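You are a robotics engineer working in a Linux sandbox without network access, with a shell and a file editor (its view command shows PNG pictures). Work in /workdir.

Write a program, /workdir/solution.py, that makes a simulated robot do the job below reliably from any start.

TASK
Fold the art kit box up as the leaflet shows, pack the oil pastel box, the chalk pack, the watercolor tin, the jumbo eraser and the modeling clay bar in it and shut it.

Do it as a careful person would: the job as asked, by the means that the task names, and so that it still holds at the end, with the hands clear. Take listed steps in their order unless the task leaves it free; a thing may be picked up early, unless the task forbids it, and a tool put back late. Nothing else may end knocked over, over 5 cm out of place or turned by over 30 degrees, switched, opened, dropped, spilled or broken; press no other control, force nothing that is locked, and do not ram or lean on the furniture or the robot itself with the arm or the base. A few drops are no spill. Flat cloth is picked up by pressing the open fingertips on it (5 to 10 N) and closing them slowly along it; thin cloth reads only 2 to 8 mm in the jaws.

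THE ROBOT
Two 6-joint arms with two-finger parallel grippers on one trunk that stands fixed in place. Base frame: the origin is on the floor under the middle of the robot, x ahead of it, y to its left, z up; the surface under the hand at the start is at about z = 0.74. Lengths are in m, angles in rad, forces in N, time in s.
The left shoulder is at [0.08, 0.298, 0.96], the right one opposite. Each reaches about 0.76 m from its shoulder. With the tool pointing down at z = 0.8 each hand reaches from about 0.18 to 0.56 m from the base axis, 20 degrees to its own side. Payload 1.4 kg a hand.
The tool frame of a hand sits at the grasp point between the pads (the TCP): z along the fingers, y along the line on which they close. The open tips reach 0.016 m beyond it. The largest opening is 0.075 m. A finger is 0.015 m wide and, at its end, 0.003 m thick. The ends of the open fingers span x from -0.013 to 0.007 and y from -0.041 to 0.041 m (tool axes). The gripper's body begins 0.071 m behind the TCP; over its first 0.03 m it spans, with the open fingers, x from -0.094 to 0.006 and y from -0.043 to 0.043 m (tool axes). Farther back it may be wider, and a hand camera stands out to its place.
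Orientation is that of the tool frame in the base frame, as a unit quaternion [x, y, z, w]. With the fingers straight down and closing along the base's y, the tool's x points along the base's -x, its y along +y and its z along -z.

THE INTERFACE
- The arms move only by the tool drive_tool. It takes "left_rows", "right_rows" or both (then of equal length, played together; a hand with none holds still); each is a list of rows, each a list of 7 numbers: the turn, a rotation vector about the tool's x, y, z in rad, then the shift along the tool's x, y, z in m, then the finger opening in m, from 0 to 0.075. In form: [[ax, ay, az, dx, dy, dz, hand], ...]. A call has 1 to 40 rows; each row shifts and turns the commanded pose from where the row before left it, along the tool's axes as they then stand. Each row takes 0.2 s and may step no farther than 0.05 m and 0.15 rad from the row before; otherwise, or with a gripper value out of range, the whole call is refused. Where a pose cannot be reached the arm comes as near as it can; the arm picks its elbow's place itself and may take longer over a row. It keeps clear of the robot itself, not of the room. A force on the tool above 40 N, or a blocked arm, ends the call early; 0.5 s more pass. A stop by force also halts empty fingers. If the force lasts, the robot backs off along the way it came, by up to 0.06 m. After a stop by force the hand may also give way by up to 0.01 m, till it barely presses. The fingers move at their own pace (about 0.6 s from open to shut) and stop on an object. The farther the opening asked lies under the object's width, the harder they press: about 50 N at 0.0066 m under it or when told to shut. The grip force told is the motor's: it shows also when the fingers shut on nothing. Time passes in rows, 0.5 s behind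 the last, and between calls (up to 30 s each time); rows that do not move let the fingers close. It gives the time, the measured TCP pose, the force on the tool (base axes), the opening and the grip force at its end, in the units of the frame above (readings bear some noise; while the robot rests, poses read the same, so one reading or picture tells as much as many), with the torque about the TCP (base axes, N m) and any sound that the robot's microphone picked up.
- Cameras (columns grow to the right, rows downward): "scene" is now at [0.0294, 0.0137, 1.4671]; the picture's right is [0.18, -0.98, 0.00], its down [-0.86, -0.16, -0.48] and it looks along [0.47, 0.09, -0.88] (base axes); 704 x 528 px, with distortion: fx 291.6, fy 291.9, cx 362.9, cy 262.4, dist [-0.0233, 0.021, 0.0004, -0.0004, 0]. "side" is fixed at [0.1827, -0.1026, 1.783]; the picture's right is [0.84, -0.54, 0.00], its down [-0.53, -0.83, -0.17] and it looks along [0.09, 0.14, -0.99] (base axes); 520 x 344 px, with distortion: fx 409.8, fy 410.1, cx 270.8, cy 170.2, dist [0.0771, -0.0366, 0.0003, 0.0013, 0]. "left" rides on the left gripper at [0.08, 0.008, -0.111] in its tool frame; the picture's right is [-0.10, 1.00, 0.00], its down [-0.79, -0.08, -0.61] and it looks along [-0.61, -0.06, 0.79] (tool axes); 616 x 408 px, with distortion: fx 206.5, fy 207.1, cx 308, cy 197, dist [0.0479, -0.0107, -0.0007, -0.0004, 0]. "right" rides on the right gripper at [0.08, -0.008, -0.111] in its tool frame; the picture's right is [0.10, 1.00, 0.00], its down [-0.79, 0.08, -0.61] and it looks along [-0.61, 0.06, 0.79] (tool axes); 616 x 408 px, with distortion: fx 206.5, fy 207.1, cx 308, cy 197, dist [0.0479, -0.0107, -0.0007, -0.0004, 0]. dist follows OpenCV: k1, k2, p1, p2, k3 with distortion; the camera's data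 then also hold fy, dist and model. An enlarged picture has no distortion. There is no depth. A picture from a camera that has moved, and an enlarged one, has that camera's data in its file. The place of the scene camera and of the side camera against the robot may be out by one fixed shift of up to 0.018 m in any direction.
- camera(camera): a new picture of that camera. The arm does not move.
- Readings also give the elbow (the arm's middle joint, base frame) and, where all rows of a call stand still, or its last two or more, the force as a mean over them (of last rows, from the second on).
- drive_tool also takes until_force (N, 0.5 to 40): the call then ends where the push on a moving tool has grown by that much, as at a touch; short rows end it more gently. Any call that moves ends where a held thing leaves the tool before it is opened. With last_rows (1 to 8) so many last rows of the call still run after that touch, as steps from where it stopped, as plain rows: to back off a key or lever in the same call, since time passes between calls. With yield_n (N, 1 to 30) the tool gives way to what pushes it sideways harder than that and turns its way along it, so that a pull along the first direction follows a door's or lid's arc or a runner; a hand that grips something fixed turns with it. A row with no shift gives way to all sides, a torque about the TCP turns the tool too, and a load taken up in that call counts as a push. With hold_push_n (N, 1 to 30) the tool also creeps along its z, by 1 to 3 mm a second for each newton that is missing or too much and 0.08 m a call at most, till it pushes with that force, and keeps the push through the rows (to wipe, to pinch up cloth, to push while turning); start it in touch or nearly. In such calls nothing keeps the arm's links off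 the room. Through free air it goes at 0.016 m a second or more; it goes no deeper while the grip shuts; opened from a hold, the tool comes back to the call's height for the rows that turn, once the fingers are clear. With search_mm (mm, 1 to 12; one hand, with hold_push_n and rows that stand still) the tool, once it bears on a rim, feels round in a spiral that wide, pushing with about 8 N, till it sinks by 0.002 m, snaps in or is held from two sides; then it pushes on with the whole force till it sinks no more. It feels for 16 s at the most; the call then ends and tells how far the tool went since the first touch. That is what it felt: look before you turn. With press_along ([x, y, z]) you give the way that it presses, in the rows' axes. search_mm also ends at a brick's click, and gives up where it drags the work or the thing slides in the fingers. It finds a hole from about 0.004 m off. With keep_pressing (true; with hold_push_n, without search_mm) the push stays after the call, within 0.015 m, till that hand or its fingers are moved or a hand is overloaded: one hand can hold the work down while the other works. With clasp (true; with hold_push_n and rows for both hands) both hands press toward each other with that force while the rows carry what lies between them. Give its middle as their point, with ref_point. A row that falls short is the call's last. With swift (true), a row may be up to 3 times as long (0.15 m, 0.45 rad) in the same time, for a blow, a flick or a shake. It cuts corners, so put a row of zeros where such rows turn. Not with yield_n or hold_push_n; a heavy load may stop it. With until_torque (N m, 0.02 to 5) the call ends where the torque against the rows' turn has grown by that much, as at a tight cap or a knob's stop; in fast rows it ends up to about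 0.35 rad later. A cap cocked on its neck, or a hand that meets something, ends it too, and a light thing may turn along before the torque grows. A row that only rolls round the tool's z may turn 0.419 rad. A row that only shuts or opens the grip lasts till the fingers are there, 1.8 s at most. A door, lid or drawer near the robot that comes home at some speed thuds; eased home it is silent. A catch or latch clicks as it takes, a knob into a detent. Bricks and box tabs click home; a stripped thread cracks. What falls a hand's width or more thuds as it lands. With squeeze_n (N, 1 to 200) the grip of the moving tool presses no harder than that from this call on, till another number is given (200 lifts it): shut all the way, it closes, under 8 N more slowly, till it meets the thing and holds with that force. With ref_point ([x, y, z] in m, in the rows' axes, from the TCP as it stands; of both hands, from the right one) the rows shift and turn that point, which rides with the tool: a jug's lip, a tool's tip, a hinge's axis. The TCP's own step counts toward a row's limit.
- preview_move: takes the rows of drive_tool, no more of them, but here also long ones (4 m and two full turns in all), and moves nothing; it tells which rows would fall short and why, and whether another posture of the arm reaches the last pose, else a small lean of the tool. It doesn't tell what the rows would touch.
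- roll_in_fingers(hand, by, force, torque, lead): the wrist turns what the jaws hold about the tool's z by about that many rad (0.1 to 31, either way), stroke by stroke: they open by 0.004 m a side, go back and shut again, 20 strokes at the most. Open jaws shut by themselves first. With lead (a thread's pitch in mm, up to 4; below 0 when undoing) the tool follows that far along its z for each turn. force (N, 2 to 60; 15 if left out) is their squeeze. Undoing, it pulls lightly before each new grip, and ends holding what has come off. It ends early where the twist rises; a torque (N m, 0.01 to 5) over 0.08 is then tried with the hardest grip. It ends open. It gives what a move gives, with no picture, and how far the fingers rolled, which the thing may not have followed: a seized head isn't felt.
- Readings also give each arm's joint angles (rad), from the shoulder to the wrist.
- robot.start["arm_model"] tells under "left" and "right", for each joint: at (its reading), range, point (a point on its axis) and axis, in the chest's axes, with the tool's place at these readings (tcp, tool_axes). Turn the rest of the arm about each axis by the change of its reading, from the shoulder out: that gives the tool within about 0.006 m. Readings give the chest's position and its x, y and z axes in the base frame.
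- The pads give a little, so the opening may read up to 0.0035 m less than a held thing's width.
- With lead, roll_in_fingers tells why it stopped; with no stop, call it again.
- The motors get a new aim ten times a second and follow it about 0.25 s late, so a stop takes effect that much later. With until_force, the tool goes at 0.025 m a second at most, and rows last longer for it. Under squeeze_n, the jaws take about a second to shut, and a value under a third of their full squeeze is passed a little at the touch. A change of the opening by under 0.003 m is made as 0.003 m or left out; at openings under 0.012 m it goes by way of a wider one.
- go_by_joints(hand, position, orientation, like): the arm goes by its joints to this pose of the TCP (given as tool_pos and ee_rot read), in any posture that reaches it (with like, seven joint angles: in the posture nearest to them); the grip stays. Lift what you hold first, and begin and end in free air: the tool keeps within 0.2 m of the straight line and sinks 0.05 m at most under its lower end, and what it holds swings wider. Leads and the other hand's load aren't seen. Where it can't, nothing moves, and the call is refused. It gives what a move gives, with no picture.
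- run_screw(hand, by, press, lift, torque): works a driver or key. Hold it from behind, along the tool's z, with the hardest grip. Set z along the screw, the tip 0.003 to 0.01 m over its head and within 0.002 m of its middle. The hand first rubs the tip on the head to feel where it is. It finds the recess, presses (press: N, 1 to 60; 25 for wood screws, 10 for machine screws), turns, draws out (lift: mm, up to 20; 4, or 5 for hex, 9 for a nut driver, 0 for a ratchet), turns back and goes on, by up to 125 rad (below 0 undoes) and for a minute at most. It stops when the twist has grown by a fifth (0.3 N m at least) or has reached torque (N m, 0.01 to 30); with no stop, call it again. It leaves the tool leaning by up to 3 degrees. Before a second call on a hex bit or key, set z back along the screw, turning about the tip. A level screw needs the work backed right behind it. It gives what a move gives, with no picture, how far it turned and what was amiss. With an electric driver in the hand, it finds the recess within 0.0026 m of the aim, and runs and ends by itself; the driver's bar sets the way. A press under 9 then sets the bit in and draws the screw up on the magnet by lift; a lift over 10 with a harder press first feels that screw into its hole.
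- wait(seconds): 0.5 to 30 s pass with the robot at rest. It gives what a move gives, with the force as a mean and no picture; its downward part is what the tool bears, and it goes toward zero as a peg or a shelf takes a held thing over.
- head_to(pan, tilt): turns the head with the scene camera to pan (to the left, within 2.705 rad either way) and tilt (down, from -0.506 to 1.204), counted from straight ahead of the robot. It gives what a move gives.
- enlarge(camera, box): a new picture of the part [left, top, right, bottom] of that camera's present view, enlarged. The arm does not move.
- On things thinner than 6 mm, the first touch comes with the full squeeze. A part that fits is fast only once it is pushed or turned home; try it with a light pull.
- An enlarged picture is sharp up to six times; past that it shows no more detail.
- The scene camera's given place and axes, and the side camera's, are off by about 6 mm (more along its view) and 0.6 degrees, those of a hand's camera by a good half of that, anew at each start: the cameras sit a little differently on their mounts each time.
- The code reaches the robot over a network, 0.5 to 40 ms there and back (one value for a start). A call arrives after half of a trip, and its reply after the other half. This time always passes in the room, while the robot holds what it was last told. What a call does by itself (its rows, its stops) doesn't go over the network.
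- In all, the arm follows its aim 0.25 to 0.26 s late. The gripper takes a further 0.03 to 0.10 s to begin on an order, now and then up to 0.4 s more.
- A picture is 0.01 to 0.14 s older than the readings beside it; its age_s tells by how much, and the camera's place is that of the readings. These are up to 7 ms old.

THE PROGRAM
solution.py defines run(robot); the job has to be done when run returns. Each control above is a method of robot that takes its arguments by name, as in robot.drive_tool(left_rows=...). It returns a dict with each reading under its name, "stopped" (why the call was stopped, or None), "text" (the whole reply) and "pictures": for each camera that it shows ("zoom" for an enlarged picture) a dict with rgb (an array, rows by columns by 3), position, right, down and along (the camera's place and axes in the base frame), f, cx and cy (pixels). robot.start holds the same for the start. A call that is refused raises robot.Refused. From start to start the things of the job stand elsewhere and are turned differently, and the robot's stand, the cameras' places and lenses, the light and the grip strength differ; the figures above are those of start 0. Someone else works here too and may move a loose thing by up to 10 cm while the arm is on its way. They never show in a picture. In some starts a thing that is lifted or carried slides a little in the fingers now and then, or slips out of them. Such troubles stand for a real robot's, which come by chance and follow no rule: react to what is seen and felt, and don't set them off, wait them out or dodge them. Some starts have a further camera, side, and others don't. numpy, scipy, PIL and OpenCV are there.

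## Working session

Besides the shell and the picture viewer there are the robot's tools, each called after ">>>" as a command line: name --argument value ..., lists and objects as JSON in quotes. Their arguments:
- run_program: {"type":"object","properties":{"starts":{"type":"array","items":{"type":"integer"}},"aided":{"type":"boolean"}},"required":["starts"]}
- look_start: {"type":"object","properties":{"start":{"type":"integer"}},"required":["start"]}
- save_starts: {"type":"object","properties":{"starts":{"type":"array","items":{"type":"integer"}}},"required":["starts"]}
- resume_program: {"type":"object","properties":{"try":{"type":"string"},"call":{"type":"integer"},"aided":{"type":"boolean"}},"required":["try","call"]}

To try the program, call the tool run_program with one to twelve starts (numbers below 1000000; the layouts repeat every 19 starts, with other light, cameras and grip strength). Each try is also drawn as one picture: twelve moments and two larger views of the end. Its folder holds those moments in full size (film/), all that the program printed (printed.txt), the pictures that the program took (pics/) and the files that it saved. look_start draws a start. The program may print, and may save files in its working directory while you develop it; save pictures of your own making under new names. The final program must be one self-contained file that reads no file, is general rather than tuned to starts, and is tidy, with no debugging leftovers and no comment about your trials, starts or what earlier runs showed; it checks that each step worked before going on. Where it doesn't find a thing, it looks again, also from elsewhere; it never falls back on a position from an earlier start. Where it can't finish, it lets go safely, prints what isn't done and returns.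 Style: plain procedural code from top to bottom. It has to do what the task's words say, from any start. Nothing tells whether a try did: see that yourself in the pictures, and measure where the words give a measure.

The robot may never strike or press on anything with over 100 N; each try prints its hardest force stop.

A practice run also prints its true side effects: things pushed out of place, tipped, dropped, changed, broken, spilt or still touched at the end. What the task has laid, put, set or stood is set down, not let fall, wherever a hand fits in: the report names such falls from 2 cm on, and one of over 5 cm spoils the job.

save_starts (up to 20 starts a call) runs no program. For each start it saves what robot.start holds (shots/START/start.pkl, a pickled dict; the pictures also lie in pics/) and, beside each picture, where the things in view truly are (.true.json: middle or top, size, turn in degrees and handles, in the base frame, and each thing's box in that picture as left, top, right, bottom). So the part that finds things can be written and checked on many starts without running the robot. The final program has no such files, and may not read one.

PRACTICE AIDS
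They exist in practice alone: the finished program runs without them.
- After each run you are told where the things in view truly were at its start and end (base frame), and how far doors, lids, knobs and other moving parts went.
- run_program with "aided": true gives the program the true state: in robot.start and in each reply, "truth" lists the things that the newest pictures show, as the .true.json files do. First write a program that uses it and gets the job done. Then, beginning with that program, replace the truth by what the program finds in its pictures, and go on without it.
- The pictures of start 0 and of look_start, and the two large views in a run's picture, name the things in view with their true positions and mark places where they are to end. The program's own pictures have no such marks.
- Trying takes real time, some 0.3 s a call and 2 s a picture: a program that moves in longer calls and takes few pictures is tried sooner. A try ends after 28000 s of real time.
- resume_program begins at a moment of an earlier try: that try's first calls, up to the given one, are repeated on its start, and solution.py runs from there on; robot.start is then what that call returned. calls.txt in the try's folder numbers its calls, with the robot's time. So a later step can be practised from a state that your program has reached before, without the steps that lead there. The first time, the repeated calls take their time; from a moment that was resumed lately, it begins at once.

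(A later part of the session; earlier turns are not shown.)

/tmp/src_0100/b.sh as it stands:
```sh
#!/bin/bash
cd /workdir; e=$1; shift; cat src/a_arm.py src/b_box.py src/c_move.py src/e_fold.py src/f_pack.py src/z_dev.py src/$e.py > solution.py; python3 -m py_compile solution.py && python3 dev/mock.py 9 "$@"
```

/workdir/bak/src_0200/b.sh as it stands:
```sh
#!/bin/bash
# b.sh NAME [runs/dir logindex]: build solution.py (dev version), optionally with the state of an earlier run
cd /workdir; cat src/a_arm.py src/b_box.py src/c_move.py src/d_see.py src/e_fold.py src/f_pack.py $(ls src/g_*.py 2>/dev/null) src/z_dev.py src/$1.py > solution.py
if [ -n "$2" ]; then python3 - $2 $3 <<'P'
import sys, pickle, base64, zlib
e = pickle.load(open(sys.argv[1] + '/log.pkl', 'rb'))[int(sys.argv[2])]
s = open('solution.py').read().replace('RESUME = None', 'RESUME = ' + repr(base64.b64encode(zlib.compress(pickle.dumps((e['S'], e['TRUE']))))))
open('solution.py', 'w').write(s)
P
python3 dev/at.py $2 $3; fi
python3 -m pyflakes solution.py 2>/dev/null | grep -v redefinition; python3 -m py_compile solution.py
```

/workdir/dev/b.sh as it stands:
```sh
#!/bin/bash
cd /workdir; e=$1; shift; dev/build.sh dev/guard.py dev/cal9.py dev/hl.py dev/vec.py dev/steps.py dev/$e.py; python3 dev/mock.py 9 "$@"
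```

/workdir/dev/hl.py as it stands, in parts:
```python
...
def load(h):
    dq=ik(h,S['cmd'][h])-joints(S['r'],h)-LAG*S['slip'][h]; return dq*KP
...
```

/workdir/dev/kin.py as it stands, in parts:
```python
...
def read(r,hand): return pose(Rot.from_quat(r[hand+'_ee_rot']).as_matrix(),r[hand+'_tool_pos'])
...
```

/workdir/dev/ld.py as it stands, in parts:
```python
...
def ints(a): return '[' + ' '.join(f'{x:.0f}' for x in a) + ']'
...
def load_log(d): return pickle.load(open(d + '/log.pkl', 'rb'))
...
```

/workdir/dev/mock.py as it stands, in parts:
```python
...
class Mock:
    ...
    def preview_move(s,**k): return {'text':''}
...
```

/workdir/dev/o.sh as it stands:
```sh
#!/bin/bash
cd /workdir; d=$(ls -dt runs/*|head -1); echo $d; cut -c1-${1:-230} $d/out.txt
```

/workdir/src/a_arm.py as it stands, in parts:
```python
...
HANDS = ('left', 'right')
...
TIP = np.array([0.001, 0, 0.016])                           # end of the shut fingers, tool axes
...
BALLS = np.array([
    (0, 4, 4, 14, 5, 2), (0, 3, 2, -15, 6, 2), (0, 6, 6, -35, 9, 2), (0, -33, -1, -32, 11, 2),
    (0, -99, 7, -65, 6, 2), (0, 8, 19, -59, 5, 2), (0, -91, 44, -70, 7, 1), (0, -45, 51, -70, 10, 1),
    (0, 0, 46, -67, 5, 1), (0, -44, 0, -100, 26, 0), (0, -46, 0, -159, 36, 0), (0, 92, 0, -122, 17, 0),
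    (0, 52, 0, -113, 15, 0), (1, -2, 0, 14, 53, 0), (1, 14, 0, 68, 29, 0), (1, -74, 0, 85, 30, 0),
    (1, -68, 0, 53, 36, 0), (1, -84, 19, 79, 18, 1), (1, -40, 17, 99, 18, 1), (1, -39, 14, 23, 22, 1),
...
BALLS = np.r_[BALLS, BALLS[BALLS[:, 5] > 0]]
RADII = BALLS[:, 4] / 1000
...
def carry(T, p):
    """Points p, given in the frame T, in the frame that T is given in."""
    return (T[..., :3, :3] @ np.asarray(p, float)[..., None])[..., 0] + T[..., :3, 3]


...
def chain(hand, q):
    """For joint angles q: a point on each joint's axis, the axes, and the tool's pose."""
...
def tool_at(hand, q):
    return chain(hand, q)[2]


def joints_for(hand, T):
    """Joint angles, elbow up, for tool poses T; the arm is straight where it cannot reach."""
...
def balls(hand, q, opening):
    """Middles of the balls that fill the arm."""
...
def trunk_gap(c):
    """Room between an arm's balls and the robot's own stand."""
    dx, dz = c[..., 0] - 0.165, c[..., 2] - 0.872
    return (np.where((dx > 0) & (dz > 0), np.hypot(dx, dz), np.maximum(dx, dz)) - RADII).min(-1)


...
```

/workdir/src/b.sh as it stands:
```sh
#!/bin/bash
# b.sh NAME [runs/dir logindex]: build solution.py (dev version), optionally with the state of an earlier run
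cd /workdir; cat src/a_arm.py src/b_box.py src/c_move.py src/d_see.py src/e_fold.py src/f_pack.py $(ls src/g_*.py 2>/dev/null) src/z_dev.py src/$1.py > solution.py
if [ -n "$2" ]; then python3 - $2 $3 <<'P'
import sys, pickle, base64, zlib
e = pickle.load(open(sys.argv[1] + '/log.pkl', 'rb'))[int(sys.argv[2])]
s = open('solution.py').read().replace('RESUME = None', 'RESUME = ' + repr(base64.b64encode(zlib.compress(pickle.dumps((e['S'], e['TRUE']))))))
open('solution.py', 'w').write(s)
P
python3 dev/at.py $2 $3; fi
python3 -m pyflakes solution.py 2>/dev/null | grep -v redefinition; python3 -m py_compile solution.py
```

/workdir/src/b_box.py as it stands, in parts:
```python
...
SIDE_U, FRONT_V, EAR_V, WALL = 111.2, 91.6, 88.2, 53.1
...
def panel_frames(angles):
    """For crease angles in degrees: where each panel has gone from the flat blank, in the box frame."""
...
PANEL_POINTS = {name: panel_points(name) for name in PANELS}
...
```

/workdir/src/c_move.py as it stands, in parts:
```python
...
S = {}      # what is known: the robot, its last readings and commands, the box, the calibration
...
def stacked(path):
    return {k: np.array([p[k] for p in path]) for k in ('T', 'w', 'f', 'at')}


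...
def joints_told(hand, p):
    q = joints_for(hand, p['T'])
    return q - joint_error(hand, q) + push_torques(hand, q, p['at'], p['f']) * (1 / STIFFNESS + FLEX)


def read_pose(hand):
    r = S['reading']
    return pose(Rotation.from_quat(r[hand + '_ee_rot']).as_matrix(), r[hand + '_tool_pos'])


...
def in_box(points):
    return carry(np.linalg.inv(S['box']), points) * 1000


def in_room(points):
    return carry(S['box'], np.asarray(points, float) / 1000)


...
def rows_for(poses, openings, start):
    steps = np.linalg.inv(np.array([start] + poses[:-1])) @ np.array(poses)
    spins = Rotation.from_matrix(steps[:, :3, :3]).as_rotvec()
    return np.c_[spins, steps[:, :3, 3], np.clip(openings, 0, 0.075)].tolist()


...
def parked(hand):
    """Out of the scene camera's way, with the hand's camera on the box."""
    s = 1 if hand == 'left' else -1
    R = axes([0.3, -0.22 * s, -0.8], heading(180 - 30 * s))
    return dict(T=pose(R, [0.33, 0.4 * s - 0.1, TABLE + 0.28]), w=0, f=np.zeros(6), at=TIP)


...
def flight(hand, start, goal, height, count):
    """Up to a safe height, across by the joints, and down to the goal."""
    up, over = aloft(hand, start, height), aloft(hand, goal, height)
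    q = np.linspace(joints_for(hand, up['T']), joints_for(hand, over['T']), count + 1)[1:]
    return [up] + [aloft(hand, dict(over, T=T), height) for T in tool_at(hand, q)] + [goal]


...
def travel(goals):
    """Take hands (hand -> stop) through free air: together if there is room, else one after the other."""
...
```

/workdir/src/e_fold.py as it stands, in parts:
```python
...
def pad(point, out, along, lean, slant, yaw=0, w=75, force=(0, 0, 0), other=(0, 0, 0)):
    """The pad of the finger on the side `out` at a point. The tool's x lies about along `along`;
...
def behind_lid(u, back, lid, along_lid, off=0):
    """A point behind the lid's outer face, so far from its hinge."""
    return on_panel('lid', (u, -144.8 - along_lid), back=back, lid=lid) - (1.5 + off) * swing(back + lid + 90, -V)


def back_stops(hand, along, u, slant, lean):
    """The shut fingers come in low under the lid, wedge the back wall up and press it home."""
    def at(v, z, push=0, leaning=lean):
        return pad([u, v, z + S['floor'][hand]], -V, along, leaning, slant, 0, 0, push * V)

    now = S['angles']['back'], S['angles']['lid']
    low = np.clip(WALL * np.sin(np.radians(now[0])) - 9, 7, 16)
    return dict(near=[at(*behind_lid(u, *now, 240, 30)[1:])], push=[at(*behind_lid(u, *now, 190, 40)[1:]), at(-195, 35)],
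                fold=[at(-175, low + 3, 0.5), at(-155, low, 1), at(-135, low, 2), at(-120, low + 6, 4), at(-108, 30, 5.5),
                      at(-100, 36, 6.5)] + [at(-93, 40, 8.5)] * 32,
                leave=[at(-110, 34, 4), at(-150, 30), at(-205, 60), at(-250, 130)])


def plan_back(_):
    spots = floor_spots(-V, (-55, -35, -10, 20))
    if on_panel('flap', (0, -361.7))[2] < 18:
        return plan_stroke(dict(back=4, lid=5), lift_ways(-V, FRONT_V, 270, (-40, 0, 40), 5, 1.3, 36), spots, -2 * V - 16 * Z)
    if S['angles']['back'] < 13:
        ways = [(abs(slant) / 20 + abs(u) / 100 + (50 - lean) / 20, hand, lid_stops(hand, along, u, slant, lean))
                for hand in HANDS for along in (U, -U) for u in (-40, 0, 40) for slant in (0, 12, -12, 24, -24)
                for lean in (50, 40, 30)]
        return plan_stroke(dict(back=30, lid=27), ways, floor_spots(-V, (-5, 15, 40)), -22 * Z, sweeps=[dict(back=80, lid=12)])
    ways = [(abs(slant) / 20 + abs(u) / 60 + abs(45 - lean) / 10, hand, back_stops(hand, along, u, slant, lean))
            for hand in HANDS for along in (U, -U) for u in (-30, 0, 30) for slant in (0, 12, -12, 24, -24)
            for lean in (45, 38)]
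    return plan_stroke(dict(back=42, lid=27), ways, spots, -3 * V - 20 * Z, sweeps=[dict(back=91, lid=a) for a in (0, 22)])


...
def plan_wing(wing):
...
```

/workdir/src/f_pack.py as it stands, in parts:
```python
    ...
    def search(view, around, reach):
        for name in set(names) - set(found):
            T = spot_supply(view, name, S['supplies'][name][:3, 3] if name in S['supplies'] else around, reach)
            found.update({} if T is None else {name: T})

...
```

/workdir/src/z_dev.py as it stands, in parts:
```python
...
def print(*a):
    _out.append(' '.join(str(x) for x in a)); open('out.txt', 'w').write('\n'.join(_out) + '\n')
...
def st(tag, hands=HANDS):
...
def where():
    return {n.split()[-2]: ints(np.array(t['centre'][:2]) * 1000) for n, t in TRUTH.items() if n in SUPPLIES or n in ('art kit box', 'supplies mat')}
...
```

>>> resume_program --try "087_start9" --call 410 --aided true

```text
start 9: the program ran to its end; ended at 754 s after 170 calls; force stops 1, the hardest at 40 N; side effects: none; picture: runs/089_start9/film.png
truly, at the start (base frame, m): art kit box middle [0.394, -0.123, 0.741], turned 172.0 degrees; oil pastel box middle [0.494, 0.243, 0.754], turned -76.0 degrees; art kit box inside top [0.394, -0.125, 0.743], turned 172.0 degrees; chalk pack middle [0.416, 0.239, 0.755], turned -80.0 degrees; watercolor tin middle [0.347, 0.213, 0.753], turned -76.0 degrees; jumbo eraser middle [0.281, 0.212, 0.754], turned -80.0 degrees; modeling clay bar middle [0.227, 0.188, 0.755], turned -76.0 degrees; art kit box right side middle [0.257, -0.105, 0.741], turned to 0.0 degrees (shut 90.0, open 0.0); art kit box right front ear middle [0.273, 0.012, 0.741], turned to -0.0 degrees (shut 90.0, open 0.0); art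 kit box front wall middle [0.41, -0.006, 0.741], turned to -0.0 degrees (shut 90.0, open 0.0); art kit box wall top middle [0.414, 0.024, 0.741], turned to -0.0 degrees (shut 90.0, open 0.0); supplies mat middle [0.366, 0.223, 0.742], turned -78.0 degrees; art kit box right back ear middle [0.242, -0.221, 0.741], turned to 0.0 degrees (shut 90.0, open 0.0); art kit box inner wall middle [0.418, 0.053, 0.741], turned to -0.0 degrees (shut 90.0, open 0.0); art kit box back wall middle [0.378, -0.24, 0.741], turned to -0.0 degrees (shut 90.0, open 0.0); art kit box left front ear middle [0.546, -0.025, 0.741], turned to -0.0 degrees (shut 90.0, open 0.0)
truly, at the end (base frame, m): art kit box middle [0.417, -0.067, 0.741], turned 158.0 degrees; oil pastel box middle [0.494, 0.243, 0.754], turned -76.0 degrees; art kit box inside top [0.416, -0.069, 0.743], turned 158.0 degrees; chalk pack middle [0.416, 0.239, 0.755], turned -80.0 degrees; watercolor tin middle [0.347, 0.213, 0.753], turned -76.0 degrees; jumbo eraser middle [0.281, 0.212, 0.754], turned -80.0 degrees; modeling clay bar middle [0.227, 0.188, 0.755], turned -76.0 degrees; art kit box lid flap middle [0.33, -0.285, 0.941], turned to -1.2 degrees (shut 90.0, open 0.0); supplies mat middle [0.366, 0.223, 0.742], turned -78.0 degrees; art kit box left lid wing middle [0.453, -0.257, 0.861], turned to 98.2 degrees (shut 90.0, open 0.0); art kit box lid middle [0.351, -0.233, 0.848], turned to 22.5 degrees (shut 90.0, open 0.0); art kit box right lid wing middle [0.231, -0.187, 0.851], turned to 0.0 degrees (shut 90.0, open 0.0); art kit box wall top middle [0.45, 0.015, 0.795], turned to 81.0 degrees (shut 90.0, open 0.0); art kit box front wall middle [0.451, 0.018, 0.768], turned to 89.5 degrees (shut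 90.0, open 0.0); art kit box inner wall middle [0.448, 0.011, 0.77], turned to 98.2 degrees (shut 90.0, open 0.0); art kit box right side middle [0.313, -0.026, 0.768], turned to 89.1 degrees (shut 90.0, open 0.0)
truly, parts that move: art kit box right side turns from 90 (shut) to 0 (open) degrees: 0 at the start, 0 to 90.4 on the way, 89.1 at the end; art kit box right front ear turns from 90 (shut) to 0 (open) degrees: -0 at the start, -0 to 89.6 on the way, 89.6 at the end; art kit box front wall turns from 90 (shut) to 0 (open) degrees: -0 at the start, -0 to 89.6 on the way, 89.5 at the end; art kit box wall top turns from 90 (shut) to 0 (open) degrees: -0 at the start, -0 to 81 on the way, 81 at the end; art kit box right back ear turns from 90 (shut) to 0 (open) degrees: 0 at the start, 0 to 90.4 on the way, 84.8 at the end; art kit box inner wall turns from 90 (shut) to 0 (open) degrees: -0 at the start, -0 to 98.5 on the way, 98.2 at the end; art kit box back wall turns from 90 (shut) to 0 (open) degrees: -0 at the start, -0 to 90.5 on the way, 36.7 at the end; art kit box left front ear turns from 90 (shut) to 0 (open) degrees: -0 at the start, -0 to 89.9 on the way, 89.6 at the end
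```

```bash
cd /workdir; dev/o.sh 200 | grep -v "^plan" | head -150
```

```text
runs/089_start9
== 529.5 back {'back': 30, 'lid': 27}
3 push |l [-36 6 3] e[-6 1 0] F[0 0 -21] w0 |r [4 -353 7] e[4 -4 -3] F[-1 0 1] w75 |box [0 -4 1] -7 0 lid=5
4 fold |l [-37 6 3] e[-7 1 0] F[0 0 -21] w0 |box [-1 -5 2] -8 0 near=90 near_back=87 back=56 lid=36 flap=-6
6 off |l [-37 8 6] e[-7 3 -8] F[0 -0 3] w0 |box [-1 -5 1] -8 0 near_back=84 back=19 flap=1
look 0 @10 m0.94 0.398 -0.118 -7 back=19(19) lid=22(21) far_front=98(90) near_front=82(90) | err [0 1] 0.1
== 556.5 back move
12 left |r [108 -4 71] e[1 -1 -5] F[-2 0 4] w30 |box [-0 14 1] -22 0 far_back=83 back=14 lid=21
look 1 @17 m0.93 0.400 -0.100 -21 far_front=100(90) near_front=89(90) | err [1 1] -0.3
== 573.0 back {'back': 42, 'lid': 27}
trouble: stopped in row 7 (left hand): the force on the tool passed its limit at 40 N (the readings are from after the stop); the commanded pose is now the measured one
look 2 @26 m0.94 0.416 -0.061 -19 back=9(9) far_front=100(90) | err [1 -1] -0.3
== 596.1 back {'back': 30, 'lid': 27}
29 push |l [3 -3 4] e[3 -8 1] F[0 1 -23] w0 |r [-37 -319 100] e[3 -3 0] F[-0 1 -1] w75 |box [2 -3 1] -20 0 back=9
30 fold |l [3 -3 4] e[3 -8 1] F[0 1 -23] w0 |box [2 -4 2] -20 0 far=89 back=69 flap=-3
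32 off |l [-1 2 6] e[-1 -3 -7] F[-1 1 3] w0 |box [2 -4 1] -20 0 back=27 flap=1
look 3 @36 m0.85 0.417 -0.061 -19 back=26(27) lid=24(22) far_front=100(90) | err [1 -0] -0.3
== 630.1 back {'back': 42, 'lid': 27}
39 push |l [-2 27 2] e[-2 -8 -1] F[1 -2 -21] w0 |r [3 -198 33] e[3 -3 -3] F[-0 2 -1] w0 |box [2 -4 1] -20 0 lid=22
40 fold |l [-2 28 2] e[-2 -7 -1] F[0 -2 -21] w0 |r [4 -93 38] e[4 0 -3] F[-0 8 1] w0 |box [3 -4 1] -20 0 far_back=90 near_back=90 back=90 lid=27
42 off |l [-3 30 1] e[-3 -5 -12] F[-0 2 3] w0 |r [3 -251 131] e[3 -1 1] F[0 0 0] w0 |box [3 -4 1] -20 0 lid=25
look 4 @46 m0.87 0.417 -0.060 -19 back=42(90) lid=25(25) far_front=100(90) far_back=81(90) near_back=84(90) | err [0 1] -0.1
== 659.6 far wing {'far wing': 70, 'back': np.float64(41.832431819809344)}
49 push |l [-0 -60 3] e[-0 -10 0] F[1 1 -21] w0 |r [137 -184 160] e[3 -2 2] F[-0 1 0] w50 |box [2 -5 1] -20 0 far_back=85 near_back=86 back=42
50 fold |l [-1 -60 3] e[-1 -10 0] F[1 1 -21] w0 |r [90 -165 166] e[0 -1 1] F[0 0 -1] w2 |box [1 -5 1] -20 0 back=38 lid=30 far_wing=130 flap=-9
52 off |l [-5 -55 4] e[-5 -5 -9] F[-0 1 2] w0 |box [1 -5 1] -20 0 far_wing=71 flap=-1
look 5 @56 m0.86 0.416 -0.061 -19 back=38(38) far_wing=69(71) far_front=100(90) | err [0 -0] -0.3
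== 690.5 far wing {'far wing': 100, 'back': np.float64(38.181580992609234)}
59 push |l [-0 -59 4] e[-0 -9 1] F[3 1 -21] w0 |r [134 -170 164] e[1 -2 -3] F[-0 0 1] w52 |box [2 -4 1] -20 0 lid=24
60 fold |l [-2 -61 4] e[-2 -11 1] F[3 1 -21] w0 |r [94 -196 157] e[9 -6 0] F[-1 2 -2] w4 |box [3 -6 1] -22 0 lid=25 far_wing=172
62 off |l [-4 -58 8] e[-4 -8 -5] F[1 1 -1] w0 |box [3 -6 1] -22 0 back=37 far_wing=98
look 6 @66 m0.86 0.416 -0.063 -21 back=36(37) far_wing=97(98) far_front=100(90) | err [-0 -1] -0.4
== 715.6 near wing {'near wing': 70, 'back': np.float64(35.55230795131823)}
trouble: no way for the arms: right hand would fall short: row 29, 30 (row 29: the arm would meet the robot's body; short by 0.016 m and 0.0 rad; no clear posture reaches the last pose from here; it d
look 7 @70 m0.85 0.416 -0.063 -21 far_front=100(90) | err [-0 -0] -0.4
== 719.3 near wing {'near wing': 70, 'back': np.float64(35.453468916560716)}
trouble: no way for the arms: right hand would fall short: row 29, 30 (row 29: the arm would meet the robot's body; short by 0.016 m and 0.0 rad; no clear posture reaches the last pose from here; it d
look 8 @74 m0.86 0.416 -0.063 -21 far_front=100(90) | err [-0 -0] -0.4
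== 723.1 near wing {'near wing': 70, 'back': np.float64(35.608049474728205)}
trouble: no way for the arms: right hand would fall short: row 29, 30 (row 29: the arm would meet the robot's body; short by 0.018 m and 0.0 rad; no clear posture reaches the last pose from here; it d
look 9 @78 m0.86 0.416 -0.063 -21 far_front=100(90) | err [0 -0] -0.4
== 727.2 near wing {'near wing': 70, 'back': np.float64(35.666977006397765)}
trouble: no way for the arms: right hand would fall short: row 35, 36 (row 35: the arm would meet the robot's body; short by 0.018 m and 0.0 rad; no clear posture reaches the last pose from here; it d
look 10 @82 m0.86 0.416 -0.063 -21 far_front=100(90) | err [0 -0] -0.4
== 731.2 near wing {'near wing': 70, 'back': np.float64(35.699272763353385)}
trouble: no way for the arms: right hand would fall short: row 35, 36 (row 35: the arm would meet the robot's body; short by 0.02 m and 0.0 rad; no clear posture reaches the last pose from here; it do
look 11 @86 m0.86 0.416 -0.063 -21 far_front=100(90) | err [0 -0] -0.4
== 735.3 near wing {'near wing': 70, 'back': np.float64(35.737683243044195)}
trouble: no way for the arms: right hand would fall short: row 35, 36 (row 35: the arm would meet the robot's body; short by 0.02 m and 0.0 rad; no clear posture reaches the last pose from here; it do
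look 12 @90 m0.86 0.416 -0.063 -21 far_front=100(90) | err [-0 -0] -0.4
== 739.1 near wing {'near wing': 70, 'back': np.float64(35.75843104478451)}
trouble: no way for the arms: right hand would fall short: row 35, 36 (row 35: the arm would meet the robot's body; short by 0.018 m and 0.0 rad; no clear posture reaches the last pose from here; it d
look 13 @94 m0.86 0.416 -0.063 -21 far_front=100(90) | err [-0 -0] -0.4
== 743.1 near wing {'near wing': 70, 'back': np.float64(35.78148022832098)}
trouble: no way for the arms: right hand would fall short: row 29, 30 (row 29: the arm would meet the robot's body; short by 0.016 m and 0.0 rad; no clear posture reaches the last pose from here; it d
look 14 @98 m0.86 0.416 -0.063 -21 far_front=100(90) | err [0 -0] -0.4
== 746.9 near wing {'near wing': 70, 'back': np.float64(35.78552187840319)}
trouble: no way for the arms: right hand would fall short: row 35, 36 (row 35: the arm would meet the robot's body; short by 0.02 m and 0.0 rad; no clear posture reaches the last pose from here; it do
look 15 @102 m0.85 0.416 -0.063 -21 far_front=100(90) | err [0 -0] -0.4
== 750.6 near wing {'near wing': 70, 'back': np.float64(35.78046010964697)}
trouble: no way for the arms: right hand would fall short: row 35, 36 (row 35: the arm would meet the robot's body; short by 0.02 m and 0.0 rad; no clear posture reaches the last pose from here; it do
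look 16 @106 m0.85 0.416 -0.063 -21 far_front=100(90) | err [-0 -1] -0.4
TROUBLE 106 could not fold: far wing, near wing
end t 754.3
box 0.417 -0.067 -22 far=89 near=89 far_front=90 near_front=90 far_back=84 near_back=85 front=90 top=81 inner=98 back=37 lid=22 far_wing=98 flap=-1 {'kit': '[417 -67]', 'pastel': '[494 243]', 'chalk':
```

```bash
cd /workdir; grep -E "^plan" runs/089_start9/out.txt | sed -n '1,9p' | cut -c1-200; cat > /tmp/t3.py <<'P'
exec(open('/workdir/dev/ld.py').read())
L=load_log('runs/089_start9')
for i in range(18,24):
    e=L[i]; S.update(L[i-1]['S']); r=e['r']; S['reading']=r
    print(i,e['name'],{k:len(v) for k,v in e['kw'].items() if 'rows' in k},r['time'],(r['stopped'] or '')[:60],'F',r['right_force'],r['left_force'],'tip',ints(in_box(carry(read_pose('right'),TIP))),'L',ints(in_box(carry(read_pose('left'),TIP))), np.round(joints_for('left',read_pose('left')),2))
    print('    ',{t['name'][12:]:t.get('now') or t['centre'] for t in r.get('truth',[]) if t['name'] in ('art kit box','art kit box lid','art kit box back wall')})
S.update(L[66]['S'])
p=plan_wing('near wing'); st=p['stops']
for k,path in st.items():
    P=stacked(path); q=joints_told('right',P); c=balls('right',q,P['w']); 
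    dx, dz = c[..., 0] - 0.165, c[..., 2] - 0.872
    g=(np.where((dx > 0) & (dz > 0), np.hypot(dx, dz), np.maximum(dx, dz)) - RADII)
    print(k, ints(1000*g.min(1)), g.argmin(1), q[0].round(2), q[-1].round(2))
h=in_room([0, 0, max(120, 45 + max(carry(frame, PANEL_POINTS[name])[:, 2].max() for name, frame in panel_frames(S['angles']).items()))])[2]
for s in flight('right',S['aim']['right'],st['near'][0],h,15):
    q=joints_told('right',s); c=balls('right',q,s['w']); print(s['T'][:3,3].round(3), q.round(2), round(1000*trunk_gap(c)), c[c[:,0].argmin()].round(3), c[:,0].argmin())
P
python3 /tmp/t3.py; grep -n "row 29" runs/089_start9/out.txt | head -1 | cut -c1-400
```

```text
plan 2.61 right [-5 -363 44] [[-0.98, -0.0, -0.21], [0.16, 0.64, -0.75]] [-30.   5.   3.] [[-0.51, 0.82, -0.24], [-0.0, -0.28, -0.96]]
plan carry right [112 -0 76]
plan 1.09 right [0 -357 128] [[-1.0, 0.0, 0.0], [-0.0, 0.71, -0.71]] [ 0. 35.  3.] [[-0.93, -0.35, -0.09], [0.12, -0.07, -0.99]]
plan 1.64 right [-40 -333 147] [[-1.0, 0.0, 0.0], [-0.0, 0.7, -0.72]] [0. 5. 3.] [[0.48, 0.83, -0.28], [-0.14, -0.24, -0.96]]
plan 1.04 right [0 -319 188] [[-1.0, 0.0, 0.0], [-0.0, 0.71, -0.71]] [ 0. 35.  3.] [[-0.94, -0.35, -0.02], [0.07, -0.12, -0.99]]
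plan 0.99 right [134 -201 204] [[-1.0, -0.01, -0.01], [0.0, 0.39, -0.92]] [  0. -50.   3.] [[-0.48, 0.83, -0.28], [0.14, -0.24, -0.96]]
plan 0.88 right [151 -212 196] [[-1.0, 0.0, 0.0], [-0.0, 0.46, -0.89]] [  0. -50.   3.] [[-0.48, 0.83, -0.28], [0.14, -0.24, -0.96]]
plan 1.03 right [-146 -222 185] [[0.97, -0.16, 0.21], [0.26, 0.48, -0.84]] [  0. -50.   3.] [[-0.48, 0.83, -0.28], [0.14, -0.24, -0.96]]
plan 1.03 right [-146 -222 185] [[0.97, -0.16, 0.21], [0.26, 0.48, -0.84]] [  0. -50.   3.] [[-0.48, 0.83, -0.28], [0.14, -0.24, -0.96]]
18 drive_tool {'right_rows': 19, 'left_rows': 19} 583.3  F [-1.2, 3.7, 1.4] [-0.6, 0.6, 2.2] tip [-2 -358 127] L [1 28 15] [0.77 1.15 0.87 0.97 1.6  0.73]
     {'': [0.399, -0.104, 0.741], 'back wall': 14.0}
19 drive_tool {'left_rows': 12} 586.2  F [0.0, 0.4, 1.2] [-0.6, -0.5, 21.8] tip [-2 -357 127] L [-4 30 2] [0.77 1.17 0.9  0.95 1.6  0.73]
     {'': [0.399, -0.104, 0.741], 'back wall': 14.0}
20 drive_tool {'right_rows': 7, 'left_rows': 7} 588.0 stopped in row 7 (left hand): the force on the tool passed i F [-0.5, 2.4, -0.7] [0.0, -0.3, 1.7] tip [2 -262 69] L [-6 39 6] [0.77 1.16 0.89 0.98 1.64 0.72]
     {'': [0.416, -0.066, 0.741], 'lid': 23.9, 'back wall': 7.6}
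21 drive_tool {'left_rows': 6} 590.0  F [-0.8, 0.5, -1.1] [1.1, -0.7, -2.2] tip [3 -263 69] L [-11 38 53] [0.77 1.07 0.87 1.09 1.63 0.74]
     {'': [0.416, -0.066, 0.741], 'lid': 23.7, 'back wall': 7.7}
22 drive_tool {'right_rows': 6} 591.9  F [0.3, 1.5, -2.1] [0.8, -0.7, -1.2] tip [4 -295 112] L [-11 38 53] [0.77 1.07 0.87 1.09 1.63 0.74]
     {'': [0.417, -0.064, 0.741], 'back wall': 8.8}
23 drive_tool {'left_rows': 18, 'right_rows': 18} 596.1  F [-0.5, 0.4, -2.6] [1.5, -0.7, 1.6] tip [76 -396 268] L [-199 347 258] [-0.08 -0.16  1.85  1.12  1.3  -0.55]
     {'': [0.417, -0.064, 0.741], 'lid': 21.9}
near [40] [0] [ 0.95 -1.22  2.7   1.13  1.69 -1.74] [ 0.95 -1.22  2.7   1.13  1.69 -1.74]
push [20 20] [3 3] [ 0.86 -1.1   2.87  0.83  1.64 -1.82] [ 0.86 -1.1   2.87  0.83  1.64 -1.82]
fold [27 31 31 31 43 56 62 68 75 82 87 92 92 92 92 92 92 92 92 92 92 92] [ 3 31 31 31 31 31  0  0  0  0  0  0  0  0  0  0  0  0  0  0  0  0] [ 0.86 -1.1   2.87  0.83  1.64 -1.82] [ 0.2  -0.    2.14  0.99  1.19 -0.32]
leave [92 86 78 70 52 52 79] [0 0 0 0 0 0 0] [ 0.2  -0.    2.14  0.99  1.19 -0.32] [ 0.61 -0.45  2.24  1.09  1.47 -0.9 ]
[ 0.33 -0.5   1.02] [-0.75  0.23  1.4   1.43  1.12 -1.23] 128 [ 0.09 -0.33  1.05] 27
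[ 0.34 -0.47  1.03] [-0.64  0.14  1.47  1.43  1.16 -1.26] 129 [ 0.09 -0.32  1.05] 27
[ 0.34 -0.43  1.04] [-0.52  0.06  1.53  1.42  1.2  -1.29] 130 [ 0.08 -0.31  1.05] 27
[ 0.33 -0.4   1.04] [-0.41 -0.03  1.59  1.41  1.24 -1.33] 130 [ 0.07 -0.31  1.13] 26
[ 0.33 -0.37  1.05] [-0.3  -0.11  1.66  1.4   1.27 -1.36] 129 [ 0.05 -0.3   1.26] 24
[ 0.32 -0.34  1.05] [-0.18 -0.2   1.72  1.39  1.31 -1.4 ] 128 [ 0.03 -0.29  1.26] 24
[ 0.3  -0.32  1.05] [-0.07 -0.28  1.79  1.38  1.35 -1.43] 126 [ 0.01 -0.3   1.25] 24
[ 0.29 -0.3   1.05] [ 0.05 -0.37  1.85  1.37  1.39 -1.47] 124 [-0.01 -0.3   1.25] 24
[ 0.28 -0.28  1.05] [ 0.16 -0.45  1.91  1.36  1.43 -1.5 ] 121 [-0.03 -0.32  1.24] 24
[ 0.26 -0.27  1.05] [ 0.27 -0.54  1.98  1.35  1.46 -1.53] 117 [-0.05 -0.33  1.23] 24
[ 0.25 -0.26  1.05] [ 0.39 -0.62  2.04  1.34  1.5  -1.57] 113 [-0.07 -0.35  1.22] 24
[ 0.23 -0.25  1.04] [ 0.5  -0.71  2.1   1.33  1.54 -1.6 ] 108 [-0.07 -0.37  1.2 ] 24
[ 0.22 -0.24  1.04] [ 0.61 -0.79  2.17  1.33  1.58 -1.64] 103 [-0.08 -0.4   1.19] 24
[ 0.21 -0.23  1.03] [ 0.73 -0.88  2.23  1.32  1.62 -1.67] 97 [-0.08 -0.42  1.17] 24
[ 0.2  -0.23  1.03] [ 0.84 -0.96  2.3   1.31  1.65 -1.71] 91 [-0.07 -0.45  1.15] 24
[ 0.19 -0.22  1.02] [ 0.95 -1.05  2.36  1.3   1.69 -1.74] 85 [-0.06 -0.47  1.13] 24
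[ 0.19 -0.22  0.94] [ 0.95 -1.22  2.7   1.13  1.69 -1.74] 40 [-0.07 -0.48  1.09] 24
41:trouble: no way for the arms: right hand would fall short: row 29, 30 (row 29: the arm would meet the robot's body; short by 0.016 m and 0.0 rad; no clear posture reaches the last pose from here; it does with the tool turned by [-
```

```bash
cd /workdir/src; cat > x10.py <<'P'
def main():
    rng = np.random.default_rng(0); h = 'right'
    travel({k: parked(k) for k in HANDS})
    q0 = joints_for(h, S['told'][h]); out = []
    while len(out) < 150:
        q1 = rng.uniform([-0.3, -1.45, 2.3, 0.3, 0.8, -1.9], [1.4, -0.2, 3.0, 1.45, 2.2, 1.9])
        qs = np.linspace(q0, q1, 41)[1:]
        if trunk_gap(balls(h, qs, 0.05)).min() < 0.012: continue
        Ts = tool_at(h, qs)
        if np.abs(joints_for(h, Ts) - qs).max() > 0.01: continue
        try: t = S['robot'].preview_move(right_rows=rows_for(list(Ts), [0.05] * 40, S['told'][h]))['text']
        except Exception as e: t = 'refused ' + str(e)
        out.append((qs, t))
    pickle.dump(out, open('probe.pkl', 'wb'))
P
python3 - <<'P'
s=open('/workdir/src/e_fold.py').read()
a=s.index('def back_stops'); b=s.index('def plan_back')
s=s[:a]+'''def back_stops(hand, along, u, slant, lean):
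    """The shut fingers push the lid upright, come in low behind it, wedge the back wall up and press it home."""
    def at(v, z, push=0):
        return pad([u, v, z + S['floor'][hand]], -V, along, lean, slant, 0, 0, push * V)

    def on_lid(*place, push=0):
        return at(*behind_lid(u, *place)[1:], push)

    now = S['angles']['back'], S['angles']['lid']
    low = np.clip(WALL * np.sin(np.radians(now[0])) - 5, 8, 16)
    return dict(near=[on_lid(*now, 240, 30)], push=[on_lid(*now, 195, 30), on_lid(*now, 190, 10)],
                fold=[on_lid(*place, push=0.6) for place in ((32, 35, 190), (44, 46, 185), (46, 42, 125))]
                + [at(-155, 75, 0.6), at(-163, low + 6, 0.6), at(-150, low, 1), at(-135, low, 2), at(-120, low + 6, 4),
                   at(-108, 30, 5.5), at(-100, 36, 6.5)] + [at(-93, 40, 8.5)] * 32,
                leave=[at(-110, 34, 4), at(-150, 30), at(-205, 60), at(-250, 130)])


'''+s[b:]
open('/workdir/src/e_fold.py','w').write(s)
P
cd /workdir; src/b.sh x10 runs/089_start9 66
```

```text
log 66 enlarge None -> call ['520', '715.7', 's', 'enlarge']
```

>>> resume_program --try "089_start9" --call 520 --aided true

```text
start 9: the program ran to its end; ended at 718 s after 152 calls; force stops 1, the hardest at 40 N; side effects: none; picture: runs/090_start9/film.png
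truly, at the start (base frame, m): art kit box middle [0.394, -0.123, 0.741], turned 172.0 degrees; oil pastel box middle [0.494, 0.243, 0.754], turned -76.0 degrees; art kit box inside top [0.394, -0.125, 0.743], turned 172.0 degrees; chalk pack middle [0.416, 0.239, 0.755], turned -80.0 degrees; watercolor tin middle [0.347, 0.213, 0.753], turned -76.0 degrees; jumbo eraser middle [0.281, 0.212, 0.754], turned -80.0 degrees; modeling clay bar middle [0.227, 0.188, 0.755], turned -76.0 degrees; art kit box right side middle [0.257, -0.105, 0.741], turned to 0.0 degrees (shut 90.0, open 0.0); art kit box right front ear middle [0.273, 0.012, 0.741], turned to -0.0 degrees (shut 90.0, open 0.0); art kit box front wall middle [0.41, -0.006, 0.741], turned to -0.0 degrees (shut 90.0, open 0.0); art kit box wall top middle [0.414, 0.024, 0.741], turned to -0.0 degrees (shut 90.0, open 0.0); supplies mat middle [0.366, 0.223, 0.742], turned -78.0 degrees; art kit box right back ear middle [0.242, -0.221, 0.741], turned to 0.0 degrees (shut 90.0, open 0.0); art kit box inner wall middle [0.418, 0.053, 0.741], turned to -0.0 degrees (shut 90.0, open 0.0); art kit box back wall middle [0.378, -0.24, 0.741], turned to -0.0 degrees (shut 90.0, open 0.0); art kit box left front ear middle [0.546, -0.025, 0.741], turned to -0.0 degrees (shut 90.0, open 0.0)
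truly, at the end (base frame, m): art kit box middle [0.417, -0.067, 0.741], turned 158.0 degrees; oil pastel box middle [0.494, 0.243, 0.754], turned -76.0 degrees; art kit box inside top [0.416, -0.069, 0.743], turned 158.0 degrees; chalk pack middle [0.416, 0.239, 0.755], turned -80.0 degrees; watercolor tin middle [0.347, 0.213, 0.753], turned -76.0 degrees; jumbo eraser middle [0.281, 0.212, 0.754], turned -80.0 degrees; modeling clay bar middle [0.227, 0.188, 0.755], turned -76.0 degrees; art kit box lid flap middle [0.33, -0.285, 0.941], turned to -1.2 degrees (shut 90.0, open 0.0); supplies mat middle [0.366, 0.223, 0.742], turned -78.0 degrees; art kit box left lid wing middle [0.453, -0.257, 0.861], turned to 98.2 degrees (shut 90.0, open 0.0); art kit box lid middle [0.351, -0.233, 0.848], turned to 22.5 degrees (shut 90.0, open 0.0); art kit box right lid wing middle [0.231, -0.187, 0.851], turned to 0.0 degrees (shut 90.0, open 0.0); art kit box wall top middle [0.45, 0.015, 0.795], turned to 81.0 degrees (shut 90.0, open 0.0); art kit box front wall middle [0.451, 0.018, 0.768], turned to 89.5 degrees (shut 90.0, open 0.0); art kit box inner wall middle [0.448, 0.011, 0.77], turned to 98.2 degrees (shut 90.0, open 0.0); art kit box right side middle [0.313, -0.026, 0.768], turned to 89.1 degrees (shut 90.0, open 0.0)
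truly, parts that move: art kit box right side turns from 90 (shut) to 0 (open) degrees: 0 at the start, 0 to 90.4 on the way, 89.1 at the end; art kit box right front ear turns from 90 (shut) to 0 (open) degrees: -0 at the start, -0 to -0 on the way, -0 at the end; art kit box front wall turns from 90 (shut) to 0 (open) degrees: -0 at the start, -0 to 89.6 on the way, 89.5 at the end; art kit box wall top turns from 90 (shut) to 0 (open) degrees: -0 at the start, -0 to 81 on the way, 81 at the end; art kit box right back ear turns from 90 (shut) to 0 (open) degrees: 0 at the start, 0 to 90.4 on the way, 84.8 at the end; art kit box inner wall turns from 90 (shut) to 0 (open) degrees: -0 at the start, -0 to 98.5 on the way, 98.2 at the end; art kit box back wall turns from 90 (shut) to 0 (open) degrees: -0 at the start, -0 to 90.5 on the way, 36.7 at the end; art kit box left front ear turns from 90 (shut) to 0 (open) degrees: -0 at the start, -0 to -0 on the way, -0 at the end
```

```bash
cd /workdir; cat > /tmp/t4.py <<'P'
exec(open('/workdir/dev/ld.py').read())
d=sorted(glob.glob('/workdir/runs/*'))[-1]; print(d)
O=pickle.load(open(d+'/probe.pkl','rb')); n=0
for qs,t in O:
    m=re.search(r'fall short: row (\d+)',t)
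    if m:
        k=int(m[1])-1; q=qs[k]; c=balls('right',q,0.05); n+=1
        if n<45: print(k,q.round(2),round(1000*trunk_gap(c)), re.search(r'row \d+: ([^;]*);',t)[1][:45], chain('right',q)[0][2].round(2), chain('right',q)[0][4].round(2))
print(n,len(O)); print(set(t[:60] for _,t in O if 'fall short' not in t))
P
python3 /tmp/t4.py
```

```text
/workdir/runs/090_start9
33 [ 0.51 -0.43  2.49  1.38  1.82 -1.79] 41 the arm would meet the robot's body [-0.02 -0.34  1.2 ] [ 0.18 -0.24  1.07]
32 [ 0.82 -1.12  2.57  0.66  1.85 -0.09] 79 the arm would meet the robot's body [-0.09 -0.46  1.07] [ 0.11 -0.24  1.13]
32 [ 0.45 -0.81  2.37  1.34  1.12  0.17] 77 the arm would meet the robot's body [-0.09 -0.38  1.14] [ 0.14 -0.26  1.13]
32 [ 0.2  -0.4   2.56  1.38  0.99  0.5 ] 53 the arm would meet the robot's body [-0.02 -0.32  1.2 ] [ 0.18 -0.27  1.05]
39 [ 1.08 -0.75  2.5   0.77  1.95  0.48] 64 the arm would meet the robot's body [-0.02 -0.44  1.15] [ 0.12 -0.18  1.11]
35 [ 1.   -0.71  2.43  1.44  1.23 -1.21] 44 the arm would meet the robot's body [-0.02 -0.43  1.16] [ 0.11 -0.22  1.11]
31 [ 0.33 -0.89  2.56  0.68  1.51 -0.14] 93 the arm would meet the robot's body [-0.12 -0.36  1.13] [ 0.17 -0.26  1.11]
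36 [ 0.36 -0.43  2.56  0.58  1.21  0.17] 55 the arm would meet the robot's body [-0.02 -0.33  1.2 ] [ 0.23 -0.24  1.05]
37 [-0.09 -1.35  2.54  1.19  1.63 -0.7 ] 60 the arm would meet the robot's body [-0.18 -0.28  1.02] [ 0.08 -0.3   1.11]
34 [ 1.02 -0.79  2.43  1.06  1.65  0.38] 61 the arm would meet the robot's body [-0.03 -0.44  1.15] [ 0.12 -0.2   1.12]
30 [ 0.59 -0.92  2.47  0.87  1.87  0.46] 95 the arm would meet the robot's body [-0.1  -0.4   1.12] [ 0.15 -0.24  1.13]
32 [ 0.98 -1.09  2.6   0.95  1.01 -0.64] 68 the arm would meet the robot's body [-0.06 -0.48  1.08] [ 0.1  -0.24  1.1 ]
36 [-0.09 -1.06  2.53  1.29  1.67 -0.89] 44 the arm would meet the robot's body [-0.15 -0.28  1.09] [ 0.11 -0.31  1.11]
37 [ 1.06 -1.21  2.6   0.79  1.87 -0.19] 72 the arm would meet the robot's body [-0.05 -0.5   1.05] [ 0.09 -0.24  1.11]
34 [ 1.   -0.92  2.45  1.01  1.28 -0.3 ] 77 the arm would meet the robot's body [-0.04 -0.46  1.12] [ 0.11 -0.22  1.13]
30 [-0.3  -0.97  2.56  0.87  1.49 -0.27] 81 the arm would meet the robot's body [-0.13 -0.24  1.11] [ 0.15 -0.33  1.11]
30 [-0.22 -0.97  2.38  1.06  1.44  0.06] 91 the arm would meet the robot's body [-0.13 -0.26  1.11] [ 0.14 -0.32  1.15]
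38 [ 1.14 -0.79  2.54  0.62  1.23  0.19] 71 the arm would meet the robot's body [-0.01 -0.45  1.15] [ 0.12 -0.18  1.11]
36 [ 0.61 -1.15  2.47  1.3   1.43 -0.67] 63 the arm would meet the robot's body [-0.12 -0.43  1.07] [ 0.09 -0.28  1.12]
36 [ 0.2  -0.37  2.53  1.39  1.23  0.81] 41 the arm would meet the robot's body [-0.01 -0.32  1.21] [ 0.19 -0.27  1.05]
32 [-0.14 -0.65  2.35  1.29  1.4  -0.04] 60 the arm would meet the robot's body [-0.08 -0.28  1.17] [ 0.18 -0.32  1.12]
29 [-0.02 -0.68  2.44  0.85  1.44  0.12] 98 the arm would meet the robot's body [-0.09 -0.3   1.16] [ 0.2  -0.3   1.11]
30 [ 0.53 -0.4   2.34  1.3   1.23  0.09] 48 the arm would meet the robot's body [-0.01 -0.34  1.2 ] [ 0.2  -0.22  1.1 ]
35 [ 0.77 -0.99  2.52  1.22  1.71  1.  ] 41 the arm would meet the robot's body [-0.08 -0.44  1.1 ] [ 0.11 -0.25  1.11]
27 [ 0.5  -0.94  2.34  1.12  1.   -0.12] 93 the arm would meet the robot's body [-0.11 -0.39  1.11] [ 0.13 -0.26  1.16]
37 [ 0.9  -0.73  2.7   1.13  1.09  1.48] 25 the arm would meet the robot's body [-0.04 -0.42  1.16] [ 0.12 -0.23  1.04]
39 [ 0.26 -0.72  2.37  1.45  1.72 -0.15] 64 the arm would meet the robot's body [-0.09 -0.34  1.16] [ 0.15 -0.28  1.12]
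37 [-0.32 -0.75  2.5   1.32  1.26  0.53] 41 the arm would meet the robot's body [-0.09 -0.25  1.15] [ 0.15 -0.33  1.09]
25 [ 0.54 -0.53  2.34  1.44  0.99  0.08] 79 the arm would meet the robot's body [-0.04 -0.36  1.19] [ 0.17 -0.23  1.11]
36 [ 1.19 -1.02  2.66  1.19  1.01  1.21] 51 the arm would meet the robot's body [-0.02 -0.49  1.1 ] [ 0.08 -0.24  1.07]
37 [ 1.29 -0.51  2.48  1.36  1.76 -0.66] 38 the arm would meet the robot's body [ 0.03 -0.4   1.19] [ 0.1  -0.18  1.08]
31 150
{'every row is in reach'}
```

```bash
cd /workdir; cat > /tmp/t4.py <<'P'
exec(open('/workdir/dev/ld.py').read())
O=pickle.load(open('/workdir/runs/090_start9/probe.pkl','rb')); bad=[];good=[]
for qs,t in O:
    m=re.search(r'fall short: row (\d+)',t)
    if m: k=int(m[1])-1; bad.append(qs[k]); good+=list(qs[max(k-4,0):k-1])
    else: good+=list(qs[-6:])
bad,good=np.array(bad),np.array(good)
def gaps(q,t,r):
    c=balls('right',q,0.05); P=chain('right',q)[0]; o=P[:,1]+t*(P[:,2]-P[:,1])
    m=BALLS[:,0]<2
    return (np.linalg.norm(c[:,m]-o[:,None],axis=-1)-RADII[m]-r)
for t in (-0.2,0,0.2,0.4):
    b,g=gaps(bad,t,0).min(1),gaps(good,t,0).min(1); print(t,ints(np.percentile(b*1000,[0,25,50,75,100])),ints(np.percentile(g*1000,[0,1,5,25,50])))
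def g2(q,o):
    c=balls('right',q,0.05); m=BALLS[:,0]<2; return np.linalg.norm(c[:,m]-o,axis=-1)-RADII[m]
from scipy.optimize import minimize
for o0 in ([0.06,-0.3,0.96],[0.06,-0.3,0.9]):
    f=lambda o: np.std(g2(bad,o).min(1))
    o=minimize(f,o0,method='Nelder-Mead').x; b,g=g2(bad,o).min(1),g2(good,o).min(1); print(o.round(3),ints(np.percentile(b*1000,[0,25,50,75,100])),ints(np.percentile(g*1000,[0,1,5,25,50])), g2(bad,o).argmin(1))
print('j3',np.percentile(bad[:,2],[0,50,100]))
P
python3 /tmp/t4.py
```

```text
-0.2 [5 33 50 65 110] [14 26 37 75 106]
0 [25 30 36 54 70] [30 41 50 73 104]
0.2 [32 47 56 69 82] [38 49 59 85 117]
0.4 [25 71 87 106 125] [34 44 72 111 130]
[ 0.05 -0.28  0.99] [25 37 41 48 71] [22 37 47 72 106] [ 6 11 25 25 11  5 11 11  8 11 11 12  8 11 11 11 11 11  5 25 11 11 11 25 11 27  2 25 25 27  8]
[ 0.05 -0.28  0.99] [25 37 42 48 71] [22 37 47 72 106] [ 6 11 25 25 11  5 11 11  8 11 11 12  8 11 11 11 11 11  5 25 11 11 11 25 11 27  2 25 25 27  8]
j3 [2.34 2.5  2.7 ]
```

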